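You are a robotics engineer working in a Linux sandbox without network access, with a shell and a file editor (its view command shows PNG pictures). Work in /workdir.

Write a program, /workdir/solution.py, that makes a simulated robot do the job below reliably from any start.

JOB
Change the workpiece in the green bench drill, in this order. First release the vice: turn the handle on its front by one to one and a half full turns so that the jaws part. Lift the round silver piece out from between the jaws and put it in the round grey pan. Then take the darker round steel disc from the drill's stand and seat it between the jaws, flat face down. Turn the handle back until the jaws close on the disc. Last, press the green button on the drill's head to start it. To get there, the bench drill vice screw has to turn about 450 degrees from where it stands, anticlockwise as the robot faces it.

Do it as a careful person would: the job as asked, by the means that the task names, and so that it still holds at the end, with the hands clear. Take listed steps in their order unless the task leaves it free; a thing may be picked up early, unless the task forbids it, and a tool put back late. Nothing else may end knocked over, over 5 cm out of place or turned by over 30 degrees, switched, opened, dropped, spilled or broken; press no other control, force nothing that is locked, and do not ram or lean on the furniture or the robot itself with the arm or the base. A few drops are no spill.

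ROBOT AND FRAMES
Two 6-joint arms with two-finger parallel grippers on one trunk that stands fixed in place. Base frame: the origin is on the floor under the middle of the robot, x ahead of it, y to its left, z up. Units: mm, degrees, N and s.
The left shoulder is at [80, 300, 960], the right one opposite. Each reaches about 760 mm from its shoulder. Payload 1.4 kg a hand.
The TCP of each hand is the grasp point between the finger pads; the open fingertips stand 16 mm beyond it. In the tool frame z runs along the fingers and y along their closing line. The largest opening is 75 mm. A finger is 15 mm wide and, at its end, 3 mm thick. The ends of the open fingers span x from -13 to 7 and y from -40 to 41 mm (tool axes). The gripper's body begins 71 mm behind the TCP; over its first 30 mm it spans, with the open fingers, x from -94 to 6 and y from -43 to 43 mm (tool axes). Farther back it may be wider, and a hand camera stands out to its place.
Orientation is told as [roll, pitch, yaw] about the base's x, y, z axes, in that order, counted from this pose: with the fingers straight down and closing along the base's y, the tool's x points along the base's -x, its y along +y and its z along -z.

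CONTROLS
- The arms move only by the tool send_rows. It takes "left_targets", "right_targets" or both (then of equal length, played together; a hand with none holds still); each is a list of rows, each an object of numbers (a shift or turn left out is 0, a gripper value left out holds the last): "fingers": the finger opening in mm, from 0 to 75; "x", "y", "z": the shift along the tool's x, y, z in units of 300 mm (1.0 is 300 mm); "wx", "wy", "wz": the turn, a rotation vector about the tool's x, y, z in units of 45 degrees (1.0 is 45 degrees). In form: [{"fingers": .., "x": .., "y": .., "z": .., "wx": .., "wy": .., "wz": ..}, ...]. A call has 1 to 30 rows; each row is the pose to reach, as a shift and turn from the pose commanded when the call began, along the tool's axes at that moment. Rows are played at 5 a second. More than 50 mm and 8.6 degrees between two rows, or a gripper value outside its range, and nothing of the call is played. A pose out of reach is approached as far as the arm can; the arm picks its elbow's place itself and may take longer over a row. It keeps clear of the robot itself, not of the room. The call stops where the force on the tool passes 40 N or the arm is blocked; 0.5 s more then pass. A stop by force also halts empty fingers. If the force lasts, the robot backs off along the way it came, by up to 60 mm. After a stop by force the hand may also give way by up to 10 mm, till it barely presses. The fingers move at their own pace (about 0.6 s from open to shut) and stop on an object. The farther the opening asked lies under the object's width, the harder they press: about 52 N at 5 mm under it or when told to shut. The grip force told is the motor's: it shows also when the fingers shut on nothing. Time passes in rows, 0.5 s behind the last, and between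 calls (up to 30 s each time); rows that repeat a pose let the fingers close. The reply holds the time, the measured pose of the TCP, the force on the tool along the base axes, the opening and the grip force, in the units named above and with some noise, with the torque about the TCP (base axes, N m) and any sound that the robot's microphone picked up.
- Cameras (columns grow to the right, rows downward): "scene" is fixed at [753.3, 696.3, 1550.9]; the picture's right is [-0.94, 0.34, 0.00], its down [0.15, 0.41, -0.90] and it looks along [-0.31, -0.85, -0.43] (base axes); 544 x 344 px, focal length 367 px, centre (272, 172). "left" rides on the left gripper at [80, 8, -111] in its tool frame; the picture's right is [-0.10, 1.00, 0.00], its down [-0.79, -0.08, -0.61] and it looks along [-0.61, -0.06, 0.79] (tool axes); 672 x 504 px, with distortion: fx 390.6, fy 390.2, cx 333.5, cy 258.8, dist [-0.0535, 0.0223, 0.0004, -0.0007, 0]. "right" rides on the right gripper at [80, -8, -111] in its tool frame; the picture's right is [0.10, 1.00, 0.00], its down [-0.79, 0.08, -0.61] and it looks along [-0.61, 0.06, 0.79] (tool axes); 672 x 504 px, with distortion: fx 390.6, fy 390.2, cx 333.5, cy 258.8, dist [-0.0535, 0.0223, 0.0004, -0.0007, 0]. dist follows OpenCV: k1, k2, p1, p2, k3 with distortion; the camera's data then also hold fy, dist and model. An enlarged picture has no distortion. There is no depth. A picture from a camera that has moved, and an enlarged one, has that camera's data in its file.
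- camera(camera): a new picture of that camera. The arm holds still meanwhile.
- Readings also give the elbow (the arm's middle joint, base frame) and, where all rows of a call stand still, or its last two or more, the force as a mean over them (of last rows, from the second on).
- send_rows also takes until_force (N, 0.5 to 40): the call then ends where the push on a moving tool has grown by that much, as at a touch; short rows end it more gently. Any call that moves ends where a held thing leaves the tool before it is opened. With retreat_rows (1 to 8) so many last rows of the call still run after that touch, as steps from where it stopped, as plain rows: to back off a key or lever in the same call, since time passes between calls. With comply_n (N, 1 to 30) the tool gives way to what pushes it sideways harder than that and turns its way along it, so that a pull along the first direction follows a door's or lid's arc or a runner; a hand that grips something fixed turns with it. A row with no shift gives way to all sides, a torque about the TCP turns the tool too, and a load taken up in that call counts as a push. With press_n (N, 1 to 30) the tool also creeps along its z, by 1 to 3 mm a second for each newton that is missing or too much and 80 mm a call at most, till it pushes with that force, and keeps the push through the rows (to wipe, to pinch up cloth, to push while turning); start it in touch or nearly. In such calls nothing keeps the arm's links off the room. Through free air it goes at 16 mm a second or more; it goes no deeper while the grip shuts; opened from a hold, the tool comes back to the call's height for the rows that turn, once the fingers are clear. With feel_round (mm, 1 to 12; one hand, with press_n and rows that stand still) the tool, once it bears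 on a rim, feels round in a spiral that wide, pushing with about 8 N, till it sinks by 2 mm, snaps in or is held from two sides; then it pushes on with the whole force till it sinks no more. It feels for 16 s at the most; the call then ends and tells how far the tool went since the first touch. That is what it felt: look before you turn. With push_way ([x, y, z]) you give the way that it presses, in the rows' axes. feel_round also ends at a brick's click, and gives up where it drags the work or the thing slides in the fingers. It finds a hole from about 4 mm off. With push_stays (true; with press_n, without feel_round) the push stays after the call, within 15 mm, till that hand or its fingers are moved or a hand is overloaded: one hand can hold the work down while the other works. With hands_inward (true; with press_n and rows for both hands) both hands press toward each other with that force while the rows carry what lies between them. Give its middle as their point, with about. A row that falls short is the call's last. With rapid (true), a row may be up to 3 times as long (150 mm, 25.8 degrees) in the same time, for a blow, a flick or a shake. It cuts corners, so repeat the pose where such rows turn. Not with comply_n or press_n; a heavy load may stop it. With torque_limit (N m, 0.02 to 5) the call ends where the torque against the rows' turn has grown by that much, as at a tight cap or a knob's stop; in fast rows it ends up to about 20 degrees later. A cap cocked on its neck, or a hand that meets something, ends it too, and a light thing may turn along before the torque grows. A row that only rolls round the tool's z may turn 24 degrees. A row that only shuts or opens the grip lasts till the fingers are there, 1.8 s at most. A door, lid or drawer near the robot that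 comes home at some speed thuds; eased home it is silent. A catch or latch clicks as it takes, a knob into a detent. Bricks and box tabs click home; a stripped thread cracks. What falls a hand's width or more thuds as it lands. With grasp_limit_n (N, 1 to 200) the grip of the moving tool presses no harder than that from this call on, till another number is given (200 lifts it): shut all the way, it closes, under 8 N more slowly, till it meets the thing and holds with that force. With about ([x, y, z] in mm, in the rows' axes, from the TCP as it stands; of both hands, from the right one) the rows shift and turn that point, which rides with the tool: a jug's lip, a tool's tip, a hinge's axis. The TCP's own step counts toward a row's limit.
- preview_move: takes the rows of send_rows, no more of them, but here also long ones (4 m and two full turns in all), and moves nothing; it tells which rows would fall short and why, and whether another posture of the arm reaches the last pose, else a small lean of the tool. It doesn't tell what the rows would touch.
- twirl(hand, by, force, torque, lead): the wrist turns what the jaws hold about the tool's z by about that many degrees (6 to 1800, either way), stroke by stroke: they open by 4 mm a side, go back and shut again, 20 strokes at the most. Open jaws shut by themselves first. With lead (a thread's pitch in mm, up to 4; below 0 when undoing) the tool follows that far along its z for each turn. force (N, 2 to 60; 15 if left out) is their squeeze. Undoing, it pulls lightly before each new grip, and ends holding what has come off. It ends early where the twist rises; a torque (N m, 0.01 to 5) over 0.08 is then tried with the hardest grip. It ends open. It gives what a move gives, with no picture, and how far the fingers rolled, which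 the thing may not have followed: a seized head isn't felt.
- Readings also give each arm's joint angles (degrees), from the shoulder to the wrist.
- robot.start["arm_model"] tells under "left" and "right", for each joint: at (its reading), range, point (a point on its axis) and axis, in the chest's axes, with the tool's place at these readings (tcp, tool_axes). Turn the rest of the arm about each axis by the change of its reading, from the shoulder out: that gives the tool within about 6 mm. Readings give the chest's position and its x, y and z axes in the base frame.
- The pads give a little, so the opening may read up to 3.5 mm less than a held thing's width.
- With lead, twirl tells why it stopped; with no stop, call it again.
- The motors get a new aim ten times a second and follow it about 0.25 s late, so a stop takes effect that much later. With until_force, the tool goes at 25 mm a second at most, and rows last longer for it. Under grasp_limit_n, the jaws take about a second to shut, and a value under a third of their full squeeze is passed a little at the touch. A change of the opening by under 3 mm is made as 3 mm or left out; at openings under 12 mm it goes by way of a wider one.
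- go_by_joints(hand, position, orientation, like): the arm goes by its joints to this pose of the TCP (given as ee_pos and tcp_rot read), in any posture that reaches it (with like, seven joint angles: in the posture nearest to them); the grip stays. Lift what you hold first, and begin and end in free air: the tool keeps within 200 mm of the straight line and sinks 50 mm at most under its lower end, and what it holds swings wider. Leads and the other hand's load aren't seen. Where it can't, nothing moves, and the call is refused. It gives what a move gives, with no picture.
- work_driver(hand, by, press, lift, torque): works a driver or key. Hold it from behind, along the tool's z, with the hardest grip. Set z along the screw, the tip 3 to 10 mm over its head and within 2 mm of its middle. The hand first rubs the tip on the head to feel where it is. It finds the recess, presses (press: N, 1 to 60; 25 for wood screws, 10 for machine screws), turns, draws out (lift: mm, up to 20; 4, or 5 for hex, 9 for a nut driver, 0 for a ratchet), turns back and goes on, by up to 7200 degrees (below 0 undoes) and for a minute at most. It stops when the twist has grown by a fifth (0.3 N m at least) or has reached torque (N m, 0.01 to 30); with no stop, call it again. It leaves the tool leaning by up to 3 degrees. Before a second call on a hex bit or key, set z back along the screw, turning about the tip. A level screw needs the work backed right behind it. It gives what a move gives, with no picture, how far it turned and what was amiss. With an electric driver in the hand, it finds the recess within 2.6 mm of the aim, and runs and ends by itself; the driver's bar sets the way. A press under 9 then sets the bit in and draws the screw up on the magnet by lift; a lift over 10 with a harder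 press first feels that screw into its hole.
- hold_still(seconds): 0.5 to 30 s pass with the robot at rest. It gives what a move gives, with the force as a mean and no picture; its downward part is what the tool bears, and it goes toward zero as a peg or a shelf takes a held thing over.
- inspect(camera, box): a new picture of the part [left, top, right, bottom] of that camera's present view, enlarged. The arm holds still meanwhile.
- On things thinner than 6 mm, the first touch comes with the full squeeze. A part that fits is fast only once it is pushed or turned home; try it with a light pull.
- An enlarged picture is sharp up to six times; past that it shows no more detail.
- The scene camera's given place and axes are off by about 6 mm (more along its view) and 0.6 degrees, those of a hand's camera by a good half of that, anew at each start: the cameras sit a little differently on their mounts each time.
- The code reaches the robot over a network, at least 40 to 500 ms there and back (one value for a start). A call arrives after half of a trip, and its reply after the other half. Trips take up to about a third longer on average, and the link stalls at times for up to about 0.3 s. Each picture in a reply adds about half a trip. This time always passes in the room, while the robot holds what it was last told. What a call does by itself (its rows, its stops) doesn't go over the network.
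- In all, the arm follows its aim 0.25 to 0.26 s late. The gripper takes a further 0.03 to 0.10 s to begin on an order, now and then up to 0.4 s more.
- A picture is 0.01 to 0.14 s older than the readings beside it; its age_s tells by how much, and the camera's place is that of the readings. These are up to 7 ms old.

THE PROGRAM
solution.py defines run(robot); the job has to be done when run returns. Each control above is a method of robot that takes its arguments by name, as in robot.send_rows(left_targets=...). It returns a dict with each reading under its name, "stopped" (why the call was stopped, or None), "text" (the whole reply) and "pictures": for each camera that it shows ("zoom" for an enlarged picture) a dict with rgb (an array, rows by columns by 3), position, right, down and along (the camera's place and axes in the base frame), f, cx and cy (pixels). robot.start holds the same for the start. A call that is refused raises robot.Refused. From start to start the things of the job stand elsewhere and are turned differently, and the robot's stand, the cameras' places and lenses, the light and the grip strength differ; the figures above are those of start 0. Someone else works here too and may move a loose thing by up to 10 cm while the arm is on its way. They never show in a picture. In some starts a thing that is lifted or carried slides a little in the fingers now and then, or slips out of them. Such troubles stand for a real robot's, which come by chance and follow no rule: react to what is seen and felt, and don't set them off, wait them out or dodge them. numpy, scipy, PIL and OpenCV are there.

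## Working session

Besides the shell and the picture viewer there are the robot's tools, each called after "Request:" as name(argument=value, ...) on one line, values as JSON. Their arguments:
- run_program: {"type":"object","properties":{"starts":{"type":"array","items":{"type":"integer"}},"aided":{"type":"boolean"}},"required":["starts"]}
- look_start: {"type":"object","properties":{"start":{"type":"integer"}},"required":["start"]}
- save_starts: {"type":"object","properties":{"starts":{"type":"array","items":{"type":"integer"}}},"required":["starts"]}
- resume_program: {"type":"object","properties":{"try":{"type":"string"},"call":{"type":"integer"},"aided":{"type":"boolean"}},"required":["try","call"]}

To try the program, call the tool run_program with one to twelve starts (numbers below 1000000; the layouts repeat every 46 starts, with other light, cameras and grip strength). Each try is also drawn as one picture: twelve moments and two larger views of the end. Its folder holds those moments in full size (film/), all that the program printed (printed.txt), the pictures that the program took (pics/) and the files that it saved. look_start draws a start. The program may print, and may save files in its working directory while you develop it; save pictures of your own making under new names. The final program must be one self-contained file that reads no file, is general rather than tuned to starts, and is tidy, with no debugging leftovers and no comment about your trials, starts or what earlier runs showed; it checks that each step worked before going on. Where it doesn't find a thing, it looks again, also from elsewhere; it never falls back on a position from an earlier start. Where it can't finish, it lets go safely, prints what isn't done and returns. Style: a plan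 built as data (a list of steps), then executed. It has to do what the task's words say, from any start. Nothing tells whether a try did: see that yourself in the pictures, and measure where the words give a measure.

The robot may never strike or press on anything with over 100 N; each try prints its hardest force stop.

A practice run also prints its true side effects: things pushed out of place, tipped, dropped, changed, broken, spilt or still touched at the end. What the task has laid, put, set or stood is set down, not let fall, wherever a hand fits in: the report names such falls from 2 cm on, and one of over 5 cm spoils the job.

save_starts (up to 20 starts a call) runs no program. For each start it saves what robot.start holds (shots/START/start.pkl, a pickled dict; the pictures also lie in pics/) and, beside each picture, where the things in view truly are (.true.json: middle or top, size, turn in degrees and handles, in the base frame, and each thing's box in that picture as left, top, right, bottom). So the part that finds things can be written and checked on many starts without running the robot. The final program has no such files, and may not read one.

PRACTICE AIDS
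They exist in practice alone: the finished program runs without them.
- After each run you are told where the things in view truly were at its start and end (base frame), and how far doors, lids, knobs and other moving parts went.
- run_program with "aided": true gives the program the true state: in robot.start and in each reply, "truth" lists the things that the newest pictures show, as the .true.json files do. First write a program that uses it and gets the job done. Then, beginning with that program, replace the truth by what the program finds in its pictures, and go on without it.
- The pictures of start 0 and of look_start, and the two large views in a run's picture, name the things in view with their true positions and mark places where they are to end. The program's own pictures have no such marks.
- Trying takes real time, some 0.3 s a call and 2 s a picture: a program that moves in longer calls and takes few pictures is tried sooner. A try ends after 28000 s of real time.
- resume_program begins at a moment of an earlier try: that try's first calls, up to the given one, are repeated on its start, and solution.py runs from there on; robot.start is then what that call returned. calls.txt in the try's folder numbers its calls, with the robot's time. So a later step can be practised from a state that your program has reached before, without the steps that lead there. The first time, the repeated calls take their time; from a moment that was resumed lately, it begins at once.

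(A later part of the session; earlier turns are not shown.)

View /workdir/v/a.png

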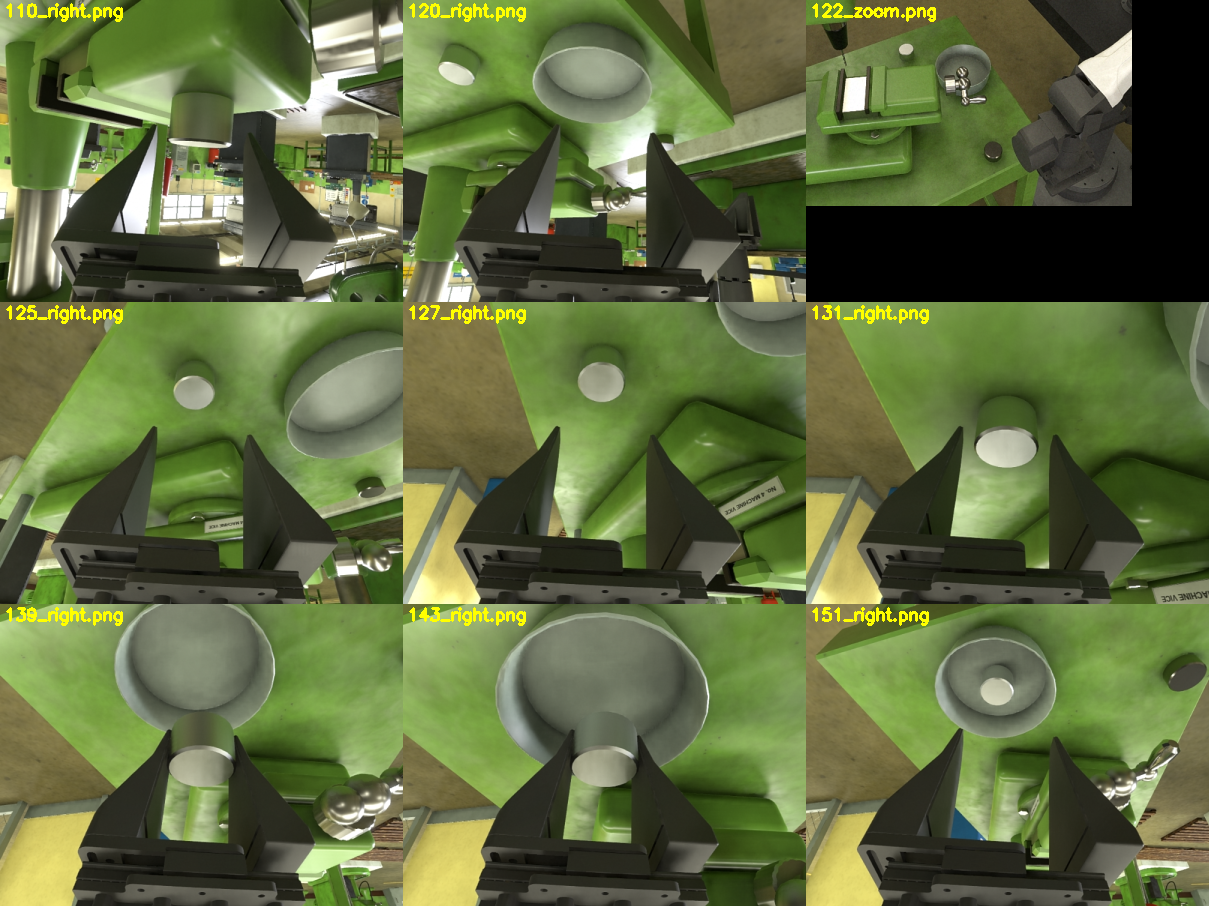

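Request:
run_program(starts=[248,250,251,252,253,254,255,256,259,260,262])

```text
start 248: the program ran to its end; ended at 515 s after 261 calls; force stops 0; side effects: none; picture: runs/033_start248/film.png
truly, at the start (base frame, mm): bench drill vice screw middle [472.0, -3.0, 908.0], turned to 450.0 degrees (shut -2700.0, open 4095.0); aluminium billet middle [677.0, -78.0, 924.0], turned -180.0 degrees; drip pan top [427.0, -76.0, 774.0], turned 87.0 degrees; steel billet middle [384.0, 75.0, 780.0], turned 142.0 degrees; bench drill vice top [676.0, -77.0, 910.0], turned -110.0 degrees; bench drill start button middle [633.0, -38.0, 1240.0], slid to -0.0 (shut 0.0, open 4.0); drip pan middle [427.0, -76.0, 790.0], turned 87.0 degrees; bench drill vice jaw middle [586.0, -45.0, 908.0], slid to 5.0 (shut -30.0, open 46.0); bench drill spindle middle [679.0, -79.0, 1093.0], turned to 0.0 degrees (shut 0.0, open 360.0)
truly, at the end (base frame, mm): bench drill vice screw middle [473.0, -2.0, 905.0], turned to 713.4 degrees (shut -2700.0, open 4095.0); aluminium billet middle [432.0, -72.0, 788.0], turned -150.0 degrees; drip pan top [427.0, -76.0, 774.0], turned 87.0 degrees; steel billet middle [680.0, -76.0, 920.0], turned 153.0 degrees; bench drill vice top [676.0, -77.0, 910.0], turned -110.0 degrees; bench drill start button middle [633.0, -38.0, 1240.0], slid to -0.0 (shut 0.0, open 4.0); drip pan middle [427.0, -76.0, 790.0], turned 87.0 degrees; bench drill vice jaw middle [588.0, -46.0, 908.0], slid to 7.9 (shut -30.0, open 46.0); bench drill spindle middle [679.0, -79.0, 1093.0], turned to 76913.3 degrees (shut 0.0, open 360.0)
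truly, parts that move: bench drill vice screw turns from -2700 (shut) to 4095 (open) degrees: 450 at the start, -1 to 713.4 on the way, 713.4 at the end; bench drill start button slides from 0 (shut) to 4 (open) mm: -0 at the start, -0 to 2.9 on the way, -0 at the end; bench drill vice jaw slides from -30 (shut) to 46 (open) mm: 5 at the start, -0 to 7.9 on the way, 7.9 at the end; bench drill spindle turns from 0 (shut) to 360 (open) degrees: 0 at the start, 0 to 76913.3 on the way, 76913.3 at the end; bench drill quill slides from 0 (shut) to 85 (open) mm: -0 at the start, -0 to -0 on the way, 0 at the end; bench drill feed lever turns from 0 (shut) to 140 (open) degrees: -0 at the start, -0 to -0 on the way, -0 at the end; bench drill stop button slides from 0 (shut) to 4 (open) mm: -0 at the start, -0 to -0 on the way, -0 at the end
done: find the drill and the things around it
done: release the vice
done: put the silver piece in the pan
done: seat the steel disc between the jaws
done: close the jaws on the disc
done: start the drill
done: draw the hands back

start 250: the program ran to its end; ended at 497 s after 271 calls; force stops 0; side effects: none; picture: runs/033_start250/film.png
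truly, at the start (base frame, mm): bench drill vice screw middle [513.0, -57.0, 908.0], turned to 450.0 degrees (shut -2700.0, open 4095.0); aluminium billet middle [711.0, 35.0, 924.0], turned -135.0 degrees; drip pan top [523.0, -166.0, 774.0], turned -69.0 degrees; steel billet middle [530.0, 38.0, 780.0], turned 59.0 degrees; bench drill vice top [709.0, 34.0, 910.0], turned -65.0 degrees; bench drill start button middle [651.0, 32.0, 1240.0], slid to -0.0 (shut 0.0, open 4.0); drip pan middle [523.0, -166.0, 790.0], turned -69.0 degrees; bench drill vice jaw middle [623.0, -6.0, 908.0], slid to 5.0 (shut -30.0, open 46.0)
truly, at the end (base frame, mm): bench drill vice screw middle [512.0, -56.0, 905.0], turned to 715.1 degrees (shut -2700.0, open 4095.0); aluminium billet middle [531.0, -165.0, 788.0], turned -104.0 degrees; drip pan top [523.0, -166.0, 774.0], turned -69.0 degrees; steel billet middle [713.0, 36.0, 920.0], turned 95.0 degrees; bench drill vice top [709.0, 34.0, 910.0], turned -65.0 degrees; bench drill start button middle [651.0, 32.0, 1240.0], slid to -0.0 (shut 0.0, open 4.0); drip pan middle [523.0, -166.0, 790.0], turned -69.0 degrees; bench drill vice jaw middle [625.0, -5.0, 908.0], slid to 7.9 (shut -30.0, open 46.0)
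truly, parts that move: bench drill vice screw turns from -2700 (shut) to 4095 (open) degrees: 450 at the start, 15.1 to 715.2 on the way, 715.1 at the end; bench drill start button slides from 0 (shut) to 4 (open) mm: -0 at the start, -0 to 2.7 on the way, -0 at the end; bench drill vice jaw slides from -30 (shut) to 46 (open) mm: 5 at the start, 0.2 to 7.9 on the way, 7.9 at the end; bench drill spindle turns from 0 (shut) to 360 (open) degrees: 0 at the start, 0 to 33367.6 on the way, 33367.6 at the end; bench drill quill slides from 0 (shut) to 85 (open) mm: -0 at the start, -0 to -0 on the way, 0 at the end; bench drill stop button slides from 0 (shut) to 4 (open) mm: -0 at the start, -0 to -0 on the way, -0 at the end; bench drill feed lever turns from 0 (shut) to 140 (open) degrees: -0 at the start, -0 to -0 on the way, -0 at the end
done: find the drill and the things around it
done: release the vice
done: put the silver piece in the pan
setback: the fingers missed the steel disc
done: seat the steel disc between the jaws
done: close the jaws on the disc
done: start the drill
done: draw the hands back

start 251: the program ran to its end; ended at 508 s after 266 calls; force stops 0; side effects: none; picture: runs/033_start251/film.png
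truly, at the start (base frame, mm): bench drill vice screw middle [472.0, -53.0, 908.0], turned to 450.0 degrees (shut -2700.0, open 4095.0); aluminium billet middle [677.0, -128.0, 924.0], turned -180.0 degrees; drip pan top [386.0, -169.0, 774.0], turned -17.0 degrees; steel billet middle [374.0, 43.0, 780.0], turned -14.0 degrees; bench drill vice top [676.0, -127.0, 910.0], turned -110.0 degrees; bench drill start button middle [633.0, -88.0, 1240.0], slid to -0.0 (shut 0.0, open 4.0); drip pan middle [386.0, -169.0, 790.0], turned -17.0 degrees; bench drill vice jaw middle [586.0, -95.0, 908.0], slid to 5.0 (shut -30.0, open 46.0); bench drill spindle middle [679.0, -129.0, 1093.0], turned to 0.0 degrees (shut 0.0, open 360.0); bench drill quill middle [679.0, -129.0, 1175.0], slid to -0.0 (shut 0.0, open 85.0)
truly, at the end (base frame, mm): bench drill vice screw middle [473.0, -52.0, 905.0], turned to 713.5 degrees (shut -2700.0, open 4095.0); aluminium billet middle [394.0, -165.0, 788.0], turned 166.0 degrees; drip pan top [386.0, -169.0, 774.0], turned -17.0 degrees; steel billet middle [679.0, -129.0, 920.0], turned 11.0 degrees; bench drill vice top [676.0, -127.0, 910.0], turned -110.0 degrees; bench drill start button middle [633.0, -88.0, 1240.0], slid to -0.0 (shut 0.0, open 4.0); drip pan middle [386.0, -169.0, 790.0], turned -17.0 degrees; bench drill vice jaw middle [588.0, -96.0, 908.0], slid to 7.9 (shut -30.0, open 46.0); bench drill spindle middle [679.0, -129.0, 1093.0], turned to 65455.7 degrees (shut 0.0, open 360.0); bench drill quill middle [679.0, -129.0, 1175.0], slid to 0.0 (shut 0.0, open 85.0)
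truly, parts that move: bench drill vice screw turns from -2700 (shut) to 4095 (open) degrees: 450 at the start, -2.6 to 713.5 on the way, 713.5 at the end; bench drill start button slides from 0 (shut) to 4 (open) mm: -0 at the start, -0 to 2.6 on the way, -0 at the end; bench drill vice jaw slides from -30 (shut) to 46 (open) mm: 5 at the start, -0 to 7.9 on the way, 7.9 at the end; bench drill spindle turns from 0 (shut) to 360 (open) degrees: 0 at the start, 0 to 65455.7 on the way, 65455.7 at the end; bench drill quill slides from 0 (shut) to 85 (open) mm: -0 at the start, -0 to -0 on the way, 0 at the end; bench drill feed lever turns from 0 (shut) to 140 (open) degrees: -0 at the start, -0 to -0 on the way, -0 at the end; bench drill stop button slides from 0 (shut) to 4 (open) mm: -0 at the start, -0 to -0 on the way, -0 at the end
done: find the drill and the things around it
done: release the vice
done: put the silver piece in the pan
setback: the fingers missed the steel disc
done: seat the steel disc between the jaws
done: close the jaws on the disc
done: start the drill
done: draw the hands back

start 252: the program ran to its end; ended at 474 s after 253 calls; force stops 0; side effects: none; picture: runs/033_start252/film.png
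truly, at the start (base frame, mm): bench drill vice screw middle [522.0, -3.0, 908.0], turned to 450.0 degrees (shut -2700.0, open 4095.0); aluminium billet middle [727.0, -78.0, 924.0], turned -180.0 degrees; drip pan top [514.0, -82.0, 774.0], turned 86.0 degrees; steel billet middle [464.0, 122.0, 780.0], turned -75.0 degrees; bench drill vice top [726.0, -77.0, 910.0], turned -110.0 degrees; bench drill start button middle [683.0, -38.0, 1240.0], slid to -0.0 (shut 0.0, open 4.0); drip pan middle [514.0, -82.0, 790.0], turned 86.0 degrees; bench drill vice jaw middle [636.0, -45.0, 908.0], slid to 5.0 (shut -30.0, open 46.0); bench drill spindle middle [729.0, -79.0, 1093.0], turned to 0.0 degrees (shut 0.0, open 360.0)
truly, at the end (base frame, mm): bench drill vice screw middle [523.0, -2.0, 905.0], turned to 712.8 degrees (shut -2700.0, open 4095.0); aluminium billet middle [518.0, -79.0, 788.0], turned -135.0 degrees; drip pan top [514.0, -82.0, 774.0], turned 86.0 degrees; steel billet middle [730.0, -76.0, 920.0], turned -29.0 degrees; bench drill vice top [726.0, -77.0, 910.0], turned -110.0 degrees; bench drill start button middle [683.0, -38.0, 1240.0], slid to -0.0 (shut 0.0, open 4.0); drip pan middle [514.0, -82.0, 790.0], turned 86.0 degrees; bench drill vice jaw middle [638.0, -46.0, 908.0], slid to 7.9 (shut -30.0, open 46.0); bench drill spindle middle [729.0, -79.0, 1093.0], turned to 70714.1 degrees (shut 0.0, open 360.0)
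truly, parts that move: bench drill vice screw turns from -2700 (shut) to 4095 (open) degrees: 450 at the start, -1.9 to 712.9 on the way, 712.8 at the end; bench drill start button slides from 0 (shut) to 4 (open) mm: -0 at the start, -0 to 2.5 on the way, -0 at the end; bench drill vice jaw slides from -30 (shut) to 46 (open) mm: 5 at the start, -0 to 7.9 on the way, 7.9 at the end; bench drill spindle turns from 0 (shut) to 360 (open) degrees: 0 at the start, 0 to 70714.1 on the way, 70714.1 at the end; bench drill stop button slides from 0 (shut) to 4 (open) mm: -0 at the start, -0 to -0 on the way, -0 at the end; bench drill quill slides from 0 (shut) to 85 (open) mm: -0 at the start, -0 to -0 on the way, 0 at the end; bench drill feed lever turns from 0 (shut) to 140 (open) degrees: -0 at the start, -0 to -0 on the way, -0 at the end
done: find the drill and the things around it
done: release the vice
done: put the silver piece in the pan
done: seat the steel disc between the jaws
done: close the jaws on the disc
done: start the drill
done: draw the hands back

start 253: the program ran to its end; ended at 473 s after 255 calls; force stops 0; side effects: none; picture: runs/033_start253/film.png
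truly, at the start (base frame, mm): bench drill vice screw middle [513.0, -57.0, 908.0], turned to 450.0 degrees (shut -2700.0, open 4095.0); aluminium billet middle [711.0, 35.0, 924.0], turned -135.0 degrees; steel billet middle [464.0, -18.0, 780.0], turned 136.0 degrees; bench drill vice top [709.0, 34.0, 910.0], turned -65.0 degrees; bench drill start button middle [651.0, 32.0, 1240.0], slid to -0.0 (shut 0.0, open 4.0); drip pan middle [559.0, -161.0, 790.0], turned 165.0 degrees; bench drill vice jaw middle [623.0, -6.0, 908.0], slid to 5.0 (shut -30.0, open 46.0)
truly, at the end (base frame, mm): bench drill vice screw middle [512.0, -56.0, 905.0], turned to 712.2 degrees (shut -2700.0, open 4095.0); aluminium billet middle [564.0, -157.0, 788.0], turned -135.0 degrees; drip pan top [559.0, -161.0, 774.0], turned 165.0 degrees; steel billet middle [713.0, 35.0, 920.0], turned 151.0 degrees; bench drill vice top [709.0, 34.0, 910.0], turned -65.0 degrees; bench drill start button middle [651.0, 32.0, 1240.0], slid to -0.0 (shut 0.0, open 4.0); drip pan middle [559.0, -161.0, 790.0], turned 165.0 degrees; bench drill vice jaw middle [625.0, -5.0, 908.0], slid to 7.9 (shut -30.0, open 46.0)
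truly, parts that move: bench drill vice screw turns from -2700 (shut) to 4095 (open) degrees: 450 at the start, -2.6 to 712.2 on the way, 712.2 at the end; bench drill start button slides from 0 (shut) to 4 (open) mm: -0 at the start, -0 to 2.5 on the way, -0 at the end; bench drill vice jaw slides from -30 (shut) to 46 (open) mm: 5 at the start, 0 to 7.9 on the way, 7.9 at the end; bench drill spindle turns from 0 (shut) to 360 (open) degrees: 0 at the start, 0 to 28092.4 on the way, 28092.4 at the end; bench drill quill slides from 0 (shut) to 85 (open) mm: -0 at the start, -0 to -0 on the way, 0 at the end; bench drill feed lever turns from 0 (shut) to 140 (open) degrees: -0 at the start, -0 to -0 on the way, -0 at the end; bench drill stop button slides from 0 (shut) to 4 (open) mm: -0 at the start, -0 to -0 on the way, -0 at the end
done: find the drill and the things around it
done: release the vice
done: put the silver piece in the pan
done: seat the steel disc between the jaws
done: close the jaws on the disc
done: start the drill
done: draw the hands back

start 254: the program ran to its end; ended at 1361 s after 396 calls; force stops 0; side effects: billet tipped; billet on the floor; billet was dropped, not set down; picture: runs/033_start254/film.png
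truly, at the start (base frame, mm): bench drill vice screw middle [472.0, -3.0, 908.0], turned to 450.0 degrees (shut -2700.0, open 4095.0); aluminium billet middle [677.0, -78.0, 924.0], turned -180.0 degrees; drip pan top [389.0, -85.0, 774.0], turned 64.0 degrees; steel billet middle [501.0, 120.0, 780.0], turned -160.0 degrees; bench drill vice top [676.0, -77.0, 910.0], turned -110.0 degrees; drip pan middle [389.0, -85.0, 790.0], turned 64.0 degrees; bench drill vice jaw middle [586.0, -45.0, 908.0], slid to 5.0 (shut -30.0, open 46.0); bench drill spindle middle [679.0, -79.0, 1093.0], turned to 0.0 degrees (shut 0.0, open 360.0)
truly, at the end (base frame, mm): bench drill vice screw middle [473.0, -2.0, 905.0], turned to -1.4 degrees (shut -2700.0, open 4095.0); steel billet middle [501.0, 120.0, 780.0], turned -160.0 degrees; bench drill vice top [676.0, -77.0, 910.0], turned -110.0 degrees; drip pan middle [389.0, -85.0, 790.0], turned 64.0 degrees; bench drill vice jaw middle [581.0, -43.0, 908.0], slid to -0.0 (shut -30.0, open 46.0); bench drill spindle middle [679.0, -79.0, 1093.0], turned to 0.0 degrees (shut 0.0, open 360.0)
truly, parts that move: bench drill vice screw turns from -2700 (shut) to 4095 (open) degrees: 450 at the start, -1.4 to 450.6 on the way, -1.4 at the end; bench drill vice jaw slides from -30 (shut) to 46 (open) mm: 5 at the start, -0 to 5 on the way, -0 at the end; bench drill spindle turns from 0 (shut) to 360 (open) degrees: 0 at the start, 0 to 0 on the way, 0 at the end; bench drill quill slides from 0 (shut) to 85 (open) mm: -0 at the start, -0 to -0 on the way, -0 at the end; bench drill feed lever turns from 0 (shut) to 140 (open) degrees: -0 at the start, -0 to -0 on the way, -0 at the end; bench drill start button slides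 from 0 (shut) to 4 (open) mm: -0 at the start, -0 to -0 on the way, -0 at the end; bench drill stop button slides from 0 (shut) to 4 (open) mm: -0 at the start, -0 to -0 on the way, -0 at the end
done: find the drill and the things around it
done: release the vice
setback: the right arm was stopped: stopped in row 11 (right hand): the held thing left the tool; the commanded pose is now the measured one
setback: the right arm was stopped: stopped in row 9 (right hand): the held thing left the tool; the commanded pose is now the measured one
setback: the silver piece is nowhere to be seen
setback: the silver piece is nowhere to be seen
setback: the silver piece is nowhere to be seen
setback: the silver piece is nowhere to be seen
setback: the silver piece is nowhere to be seen
setback: the silver piece is nowhere to be seen
setback: the silver piece is nowhere to be seen
not done: put the silver piece in the pan; seat the steel disc between the jaws; close the jaws on the disc; start the drill; draw the hands back

start 255: the program ran to its end; ended at 586 s after 308 calls; force stops 0; side effects: none; picture: runs/033_start255/film.png
truly, at the start (base frame, mm): bench drill vice screw middle [572.0, -3.0, 908.0], turned to 450.0 degrees (shut -2700.0, open 4095.0); aluminium billet middle [777.0, -78.0, 924.0], turned -180.0 degrees; drip pan top [506.0, -107.0, 774.0], turned 36.0 degrees; steel billet middle [486.0, 83.0, 780.0], turned 2.0 degrees; bench drill vice top [776.0, -77.0, 910.0], turned -110.0 degrees; bench drill start button middle [733.0, -38.0, 1240.0], slid to -0.0 (shut 0.0, open 4.0); drip pan middle [506.0, -107.0, 790.0], turned 36.0 degrees; bench drill vice jaw middle [686.0, -45.0, 908.0], slid to 5.0 (shut -30.0, open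 46.0)
truly, at the end (base frame, mm): bench drill vice screw middle [573.0, -2.0, 905.0], turned to 712.1 degrees (shut -2700.0, open 4095.0); aluminium billet middle [519.0, -102.0, 788.0], turned -165.0 degrees; drip pan top [506.0, -107.0, 774.0], turned 36.0 degrees; steel billet middle [781.0, -74.0, 920.0], turned 89.0 degrees; bench drill vice top [776.0, -77.0, 910.0], turned -110.0 degrees; bench drill start button middle [733.0, -38.0, 1240.0], slid to -0.0 (shut 0.0, open 4.0); drip pan middle [506.0, -107.0, 790.0], turned 36.0 degrees; bench drill vice jaw middle [688.0, -46.0, 908.0], slid to 7.9 (shut -30.0, open 46.0)
truly, parts that move: bench drill vice screw turns from -2700 (shut) to 4095 (open) degrees: 450 at the start, -1.4 to 712.1 on the way, 712.1 at the end; bench drill start button slides from 0 (shut) to 4 (open) mm: -0 at the start, -0 to 3.2 on the way, -0 at the end; bench drill vice jaw slides from -30 (shut) to 46 (open) mm: 5 at the start, 0 to 7.9 on the way, 7.9 at the end; bench drill spindle turns from 0 (shut) to 360 (open) degrees: 0 at the start, 0 to 33518.8 on the way, 33518.8 at the end; bench drill stop button slides from 0 (shut) to 4 (open) mm: -0 at the start, -0 to -0 on the way, -0 at the end; bench drill quill slides from 0 (shut) to 85 (open) mm: -0 at the start, -0 to -0 on the way, 0 at the end; bench drill feed lever turns from 0 (shut) to 140 (open) degrees: -0 at the start, -0 to -0 on the way, -0 at the end
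done: find the drill and the things around it
done: release the vice
done: put the silver piece in the pan
setback: the right arm was stopped: stopped in row 4 (right hand): the held thing left the tool; the commanded pose is now the measured one
setback: the right arm was stopped: stopped in row 3 (right hand): the held thing left the tool; the commanded pose is now the measured one
done: seat the steel disc between the jaws
done: close the jaws on the disc
done: start the drill
done: draw the hands back

start 256: the program ran to its end; ended at 605 s after 333 calls; force stops 0; side effects: none; picture: runs/033_start256/film.png
truly, at the start (base frame, mm): bench drill vice screw middle [572.0, -3.0, 908.0], turned to 450.0 degrees (shut -2700.0, open 4095.0); aluminium billet middle [777.0, -78.0, 924.0], turned -180.0 degrees; drip pan top [514.0, -129.0, 774.0], turned 48.0 degrees; steel billet middle [471.0, 112.0, 780.0], turned -161.0 degrees; bench drill vice top [776.0, -77.0, 910.0], turned -110.0 degrees; bench drill start button middle [733.0, -38.0, 1240.0], slid to -0.0 (shut 0.0, open 4.0); drip pan middle [514.0, -129.0, 790.0], turned 48.0 degrees; bench drill vice jaw middle [686.0, -45.0, 908.0], slid to 5.0 (shut -30.0, open 46.0)
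truly, at the end (base frame, mm): bench drill vice screw middle [573.0, -2.0, 905.0], turned to 713.0 degrees (shut -2700.0, open 4095.0); aluminium billet middle [523.0, -127.0, 788.0], turned -179.0 degrees; drip pan top [514.0, -129.0, 774.0], turned 47.0 degrees; steel billet middle [779.0, -78.0, 920.0], turned -102.0 degrees; bench drill vice top [776.0, -77.0, 910.0], turned -110.0 degrees; bench drill start button middle [733.0, -38.0, 1240.0], slid to -0.0 (shut 0.0, open 4.0); drip pan middle [514.0, -129.0, 790.0], turned 47.0 degrees; bench drill vice jaw middle [688.0, -46.0, 908.0], slid to 7.9 (shut -30.0, open 46.0)
truly, parts that move: bench drill vice screw turns from -2700 (shut) to 4095 (open) degrees: 450 at the start, -4.5 to 713 on the way, 713 at the end; bench drill start button slides from 0 (shut) to 4 (open) mm: -0 at the start, -0 to 2.7 on the way, -0 at the end; bench drill vice jaw slides from -30 (shut) to 46 (open) mm: 5 at the start, -0 to 7.9 on the way, 7.9 at the end; bench drill spindle turns from 0 (shut) to 360 (open) degrees: 0 at the start, 0 to 37618 on the way, 37618 at the end; bench drill stop button slides from 0 (shut) to 4 (open) mm: -0 at the start, -0 to -0 on the way, -0 at the end; bench drill quill slides from 0 (shut) to 85 (open) mm: -0 at the start, -0 to -0 on the way, 0 at the end; bench drill feed lever turns from 0 (shut) to 140 (open) degrees: -0 at the start, -0 to -0 on the way, -0 at the end
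done: find the drill and the things around it
done: release the vice
setback: the right arm was stopped: stopped in row 9 (right hand): the held thing left the tool; the commanded pose is now the measured one
done: put the silver piece in the pan
setback: the fingers missed the steel disc
done: seat the steel disc between the jaws
done: close the jaws on the disc
done: start the drill
done: draw the hands back

start 259: the program ran to its end; ended at 485 s after 269 calls; force stops 0; side effects: none; picture: runs/033_start259/film.png
truly, at the start (base frame, mm): bench drill vice screw middle [513.0, -57.0, 908.0], turned to 450.0 degrees (shut -2700.0, open 4095.0); aluminium billet middle [711.0, 35.0, 924.0], turned -135.0 degrees; drip pan top [582.0, -159.0, 774.0], turned 31.0 degrees; steel billet middle [445.0, -112.0, 780.0], turned 164.0 degrees; bench drill vice top [709.0, 34.0, 910.0], turned -65.0 degrees; bench drill start button middle [651.0, 32.0, 1240.0], slid to -0.0 (shut 0.0, open 4.0); drip pan middle [582.0, -159.0, 790.0], turned 31.0 degrees; bench drill vice jaw middle [623.0, -6.0, 908.0], slid to 5.0 (shut -30.0, open 46.0)
truly, at the end (base frame, mm): bench drill vice screw middle [512.0, -56.0, 905.0], turned to 712.9 degrees (shut -2700.0, open 4095.0); aluminium billet middle [586.0, -157.0, 788.0], turned -104.0 degrees; drip pan top [582.0, -159.0, 774.0], turned 31.0 degrees; steel billet middle [712.0, 36.0, 920.0], turned 180.0 degrees; bench drill vice top [709.0, 34.0, 910.0], turned -65.0 degrees; bench drill start button middle [651.0, 32.0, 1240.0], slid to -0.0 (shut 0.0, open 4.0); drip pan middle [582.0, -159.0, 790.0], turned 31.0 degrees; bench drill vice jaw middle [625.0, -5.0, 908.0], slid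 to 7.9 (shut -30.0, open 46.0)
truly, parts that move: bench drill vice screw turns from -2700 (shut) to 4095 (open) degrees: 450 at the start, -1.6 to 712.9 on the way, 712.9 at the end; bench drill start button slides from 0 (shut) to 4 (open) mm: -0 at the start, -0 to 2.8 on the way, -0 at the end; bench drill vice jaw slides from -30 (shut) to 46 (open) mm: 5 at the start, -0 to 7.9 on the way, 7.9 at the end; bench drill spindle turns from 0 (shut) to 360 (open) degrees: 0 at the start, 0 to 35383.6 on the way, 35383.6 at the end; bench drill quill slides from 0 (shut) to 85 (open) mm: -0 at the start, -0 to -0 on the way, 0 at the end; bench drill stop button slides from 0 (shut) to 4 (open) mm: -0 at the start, -0 to -0 on the way, -0 at the end; bench drill feed lever turns from 0 (shut) to 140 (open) degrees: -0 at the start, -0 to -0 on the way, -0 at the end
done: find the drill and the things around it
done: release the vice
done: put the silver piece in the pan
done: seat the steel disc between the jaws
done: close the jaws on the disc
done: start the drill
done: draw the hands back

start 260: the program ran to its end; ended at 532 s after 287 calls; force stops 0; side effects: none; picture: runs/033_start260/film.png
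truly, at the start (base frame, mm): bench drill vice screw middle [553.0, -28.0, 908.0], turned to 450.0 degrees (shut -2700.0, open 4095.0); aluminium billet middle [628.0, 177.0, 924.0], turned -90.0 degrees; drip pan top [620.0, -111.0, 774.0], turned 166.0 degrees; steel billet middle [496.0, 42.0, 780.0], turned -32.0 degrees; bench drill vice top [627.0, 176.0, 910.0], turned -20.0 degrees; bench drill start button middle [588.0, 133.0, 1240.0], slid to -0.0 (shut 0.0, open 4.0); bench drill vice jaw middle [595.0, 86.0, 908.0], slid to 5.0 (shut -30.0, open 46.0); drip pan middle [620.0, -111.0, 790.0], turned 166.0 degrees; bench drill spindle middle [629.0, 179.0, 1093.0], turned to 0.0 degrees (shut 0.0, open 360.0); bench drill quill middle [629.0, 179.0, 1175.0], slid to -0.0 (shut 0.0, open 85.0)
truly, at the end (base frame, mm): bench drill vice screw middle [552.0, -27.0, 905.0], turned to 712.6 degrees (shut -2700.0, open 4095.0); aluminium billet middle [622.0, -113.0, 788.0], turned -75.0 degrees; drip pan top [620.0, -111.0, 774.0], turned 166.0 degrees; steel billet middle [630.0, 179.0, 920.0], turned 14.0 degrees; bench drill vice top [627.0, 176.0, 910.0], turned -20.0 degrees; bench drill start button middle [588.0, 133.0, 1240.0], slid to -0.0 (shut 0.0, open 4.0); bench drill vice jaw middle [596.0, 88.0, 908.0], slid to 7.9 (shut -30.0, open 46.0); drip pan middle [620.0, -111.0, 790.0], turned 166.0 degrees; bench drill spindle middle [629.0, 179.0, 1093.0], turned to 80474.9 degrees (shut 0.0, open 360.0); bench drill quill middle [629.0, 179.0, 1175.0], slid to 0.0 (shut 0.0, open 85.0)
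truly, parts that move: bench drill vice screw turns from -2700 (shut) to 4095 (open) degrees: 450 at the start, -1.2 to 712.6 on the way, 712.6 at the end; bench drill start button slides from 0 (shut) to 4 (open) mm: -0 at the start, -0 to 2.6 on the way, -0 at the end; bench drill vice jaw slides from -30 (shut) to 46 (open) mm: 5 at the start, 0 to 7.9 on the way, 7.9 at the end; bench drill spindle turns from 0 (shut) to 360 (open) degrees: 0 at the start, 0 to 80474.9 on the way, 80474.9 at the end; bench drill quill slides from 0 (shut) to 85 (open) mm: -0 at the start, -0 to -0 on the way, 0 at the end; bench drill stop button slides from 0 (shut) to 4 (open) mm: -0 at the start, -0 to -0 on the way, -0 at the end; bench drill feed lever turns from 0 (shut) to 140 (open) degrees: -0 at the start, -0 to -0 on the way, -0 at the end
done: find the drill and the things around it
done: release the vice
done: put the silver piece in the pan
done: seat the steel disc between the jaws
done: close the jaws on the disc
done: start the drill
done: draw the hands back

start 262: the program ran to its end; ended at 494 s after 252 calls; force stops 0; side effects: none; picture: runs/033_start262/film.png
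truly, at the start (base frame, mm): bench drill vice screw middle [522.0, -53.0, 908.0], turned to 450.0 degrees (shut -2700.0, open 4095.0); aluminium billet middle [727.0, -128.0, 924.0], turned -180.0 degrees; drip pan top [448.0, -136.0, 774.0], turned 71.0 degrees; steel billet middle [410.0, 55.0, 780.0], turned -10.0 degrees; bench drill vice top [726.0, -127.0, 910.0], turned -110.0 degrees; bench drill start button middle [683.0, -88.0, 1240.0], slid to -0.0 (shut 0.0, open 4.0); drip pan middle [448.0, -136.0, 790.0], turned 71.0 degrees; bench drill vice jaw middle [636.0, -95.0, 908.0], slid to 5.0 (shut -30.0, open 46.0); bench drill spindle middle [729.0, -129.0, 1093.0], turned to 0.0 degrees (shut 0.0, open 360.0)
truly, at the end (base frame, mm): bench drill vice screw middle [523.0, -52.0, 905.0], turned to 711.8 degrees (shut -2700.0, open 4095.0); aluminium billet middle [455.0, -132.0, 788.0], turned -165.0 degrees; drip pan top [448.0, -136.0, 774.0], turned 71.0 degrees; steel billet middle [729.0, -129.0, 920.0], turned 22.0 degrees; bench drill vice top [726.0, -127.0, 910.0], turned -110.0 degrees; bench drill start button middle [683.0, -88.0, 1240.0], slid to -0.0 (shut 0.0, open 4.0); drip pan middle [448.0, -136.0, 790.0], turned 71.0 degrees; bench drill vice jaw middle [638.0, -96.0, 908.0], slid to 7.9 (shut -30.0, open 46.0); bench drill spindle middle [729.0, -129.0, 1093.0], turned to 84036.5 degrees (shut 0.0, open 360.0)
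truly, parts that move: bench drill vice screw turns from -2700 (shut) to 4095 (open) degrees: 450 at the start, 1.2 to 711.8 on the way, 711.8 at the end; bench drill start button slides from 0 (shut) to 4 (open) mm: -0 at the start, -0 to 3 on the way, -0 at the end; bench drill vice jaw slides from -30 (shut) to 46 (open) mm: 5 at the start, 0 to 7.9 on the way, 7.9 at the end; bench drill spindle turns from 0 (shut) to 360 (open) degrees: 0 at the start, 0 to 84036.5 on the way, 84036.5 at the end; bench drill stop button slides from 0 (shut) to 4 (open) mm: -0 at the start, -0 to -0 on the way, -0 at the end; bench drill quill slides from 0 (shut) to 85 (open) mm: -0 at the start, -0 to -0 on the way, 0 at the end; bench drill feed lever turns from 0 (shut) to 140 (open) degrees: -0 at the start, -0 to -0 on the way, -0 at the end
done: find the drill and the things around it
done: release the vice
done: put the silver piece in the pan
done: seat the steel disc between the jaws
done: close the jaws on the disc
done: start the drill
done: draw the hands back
```

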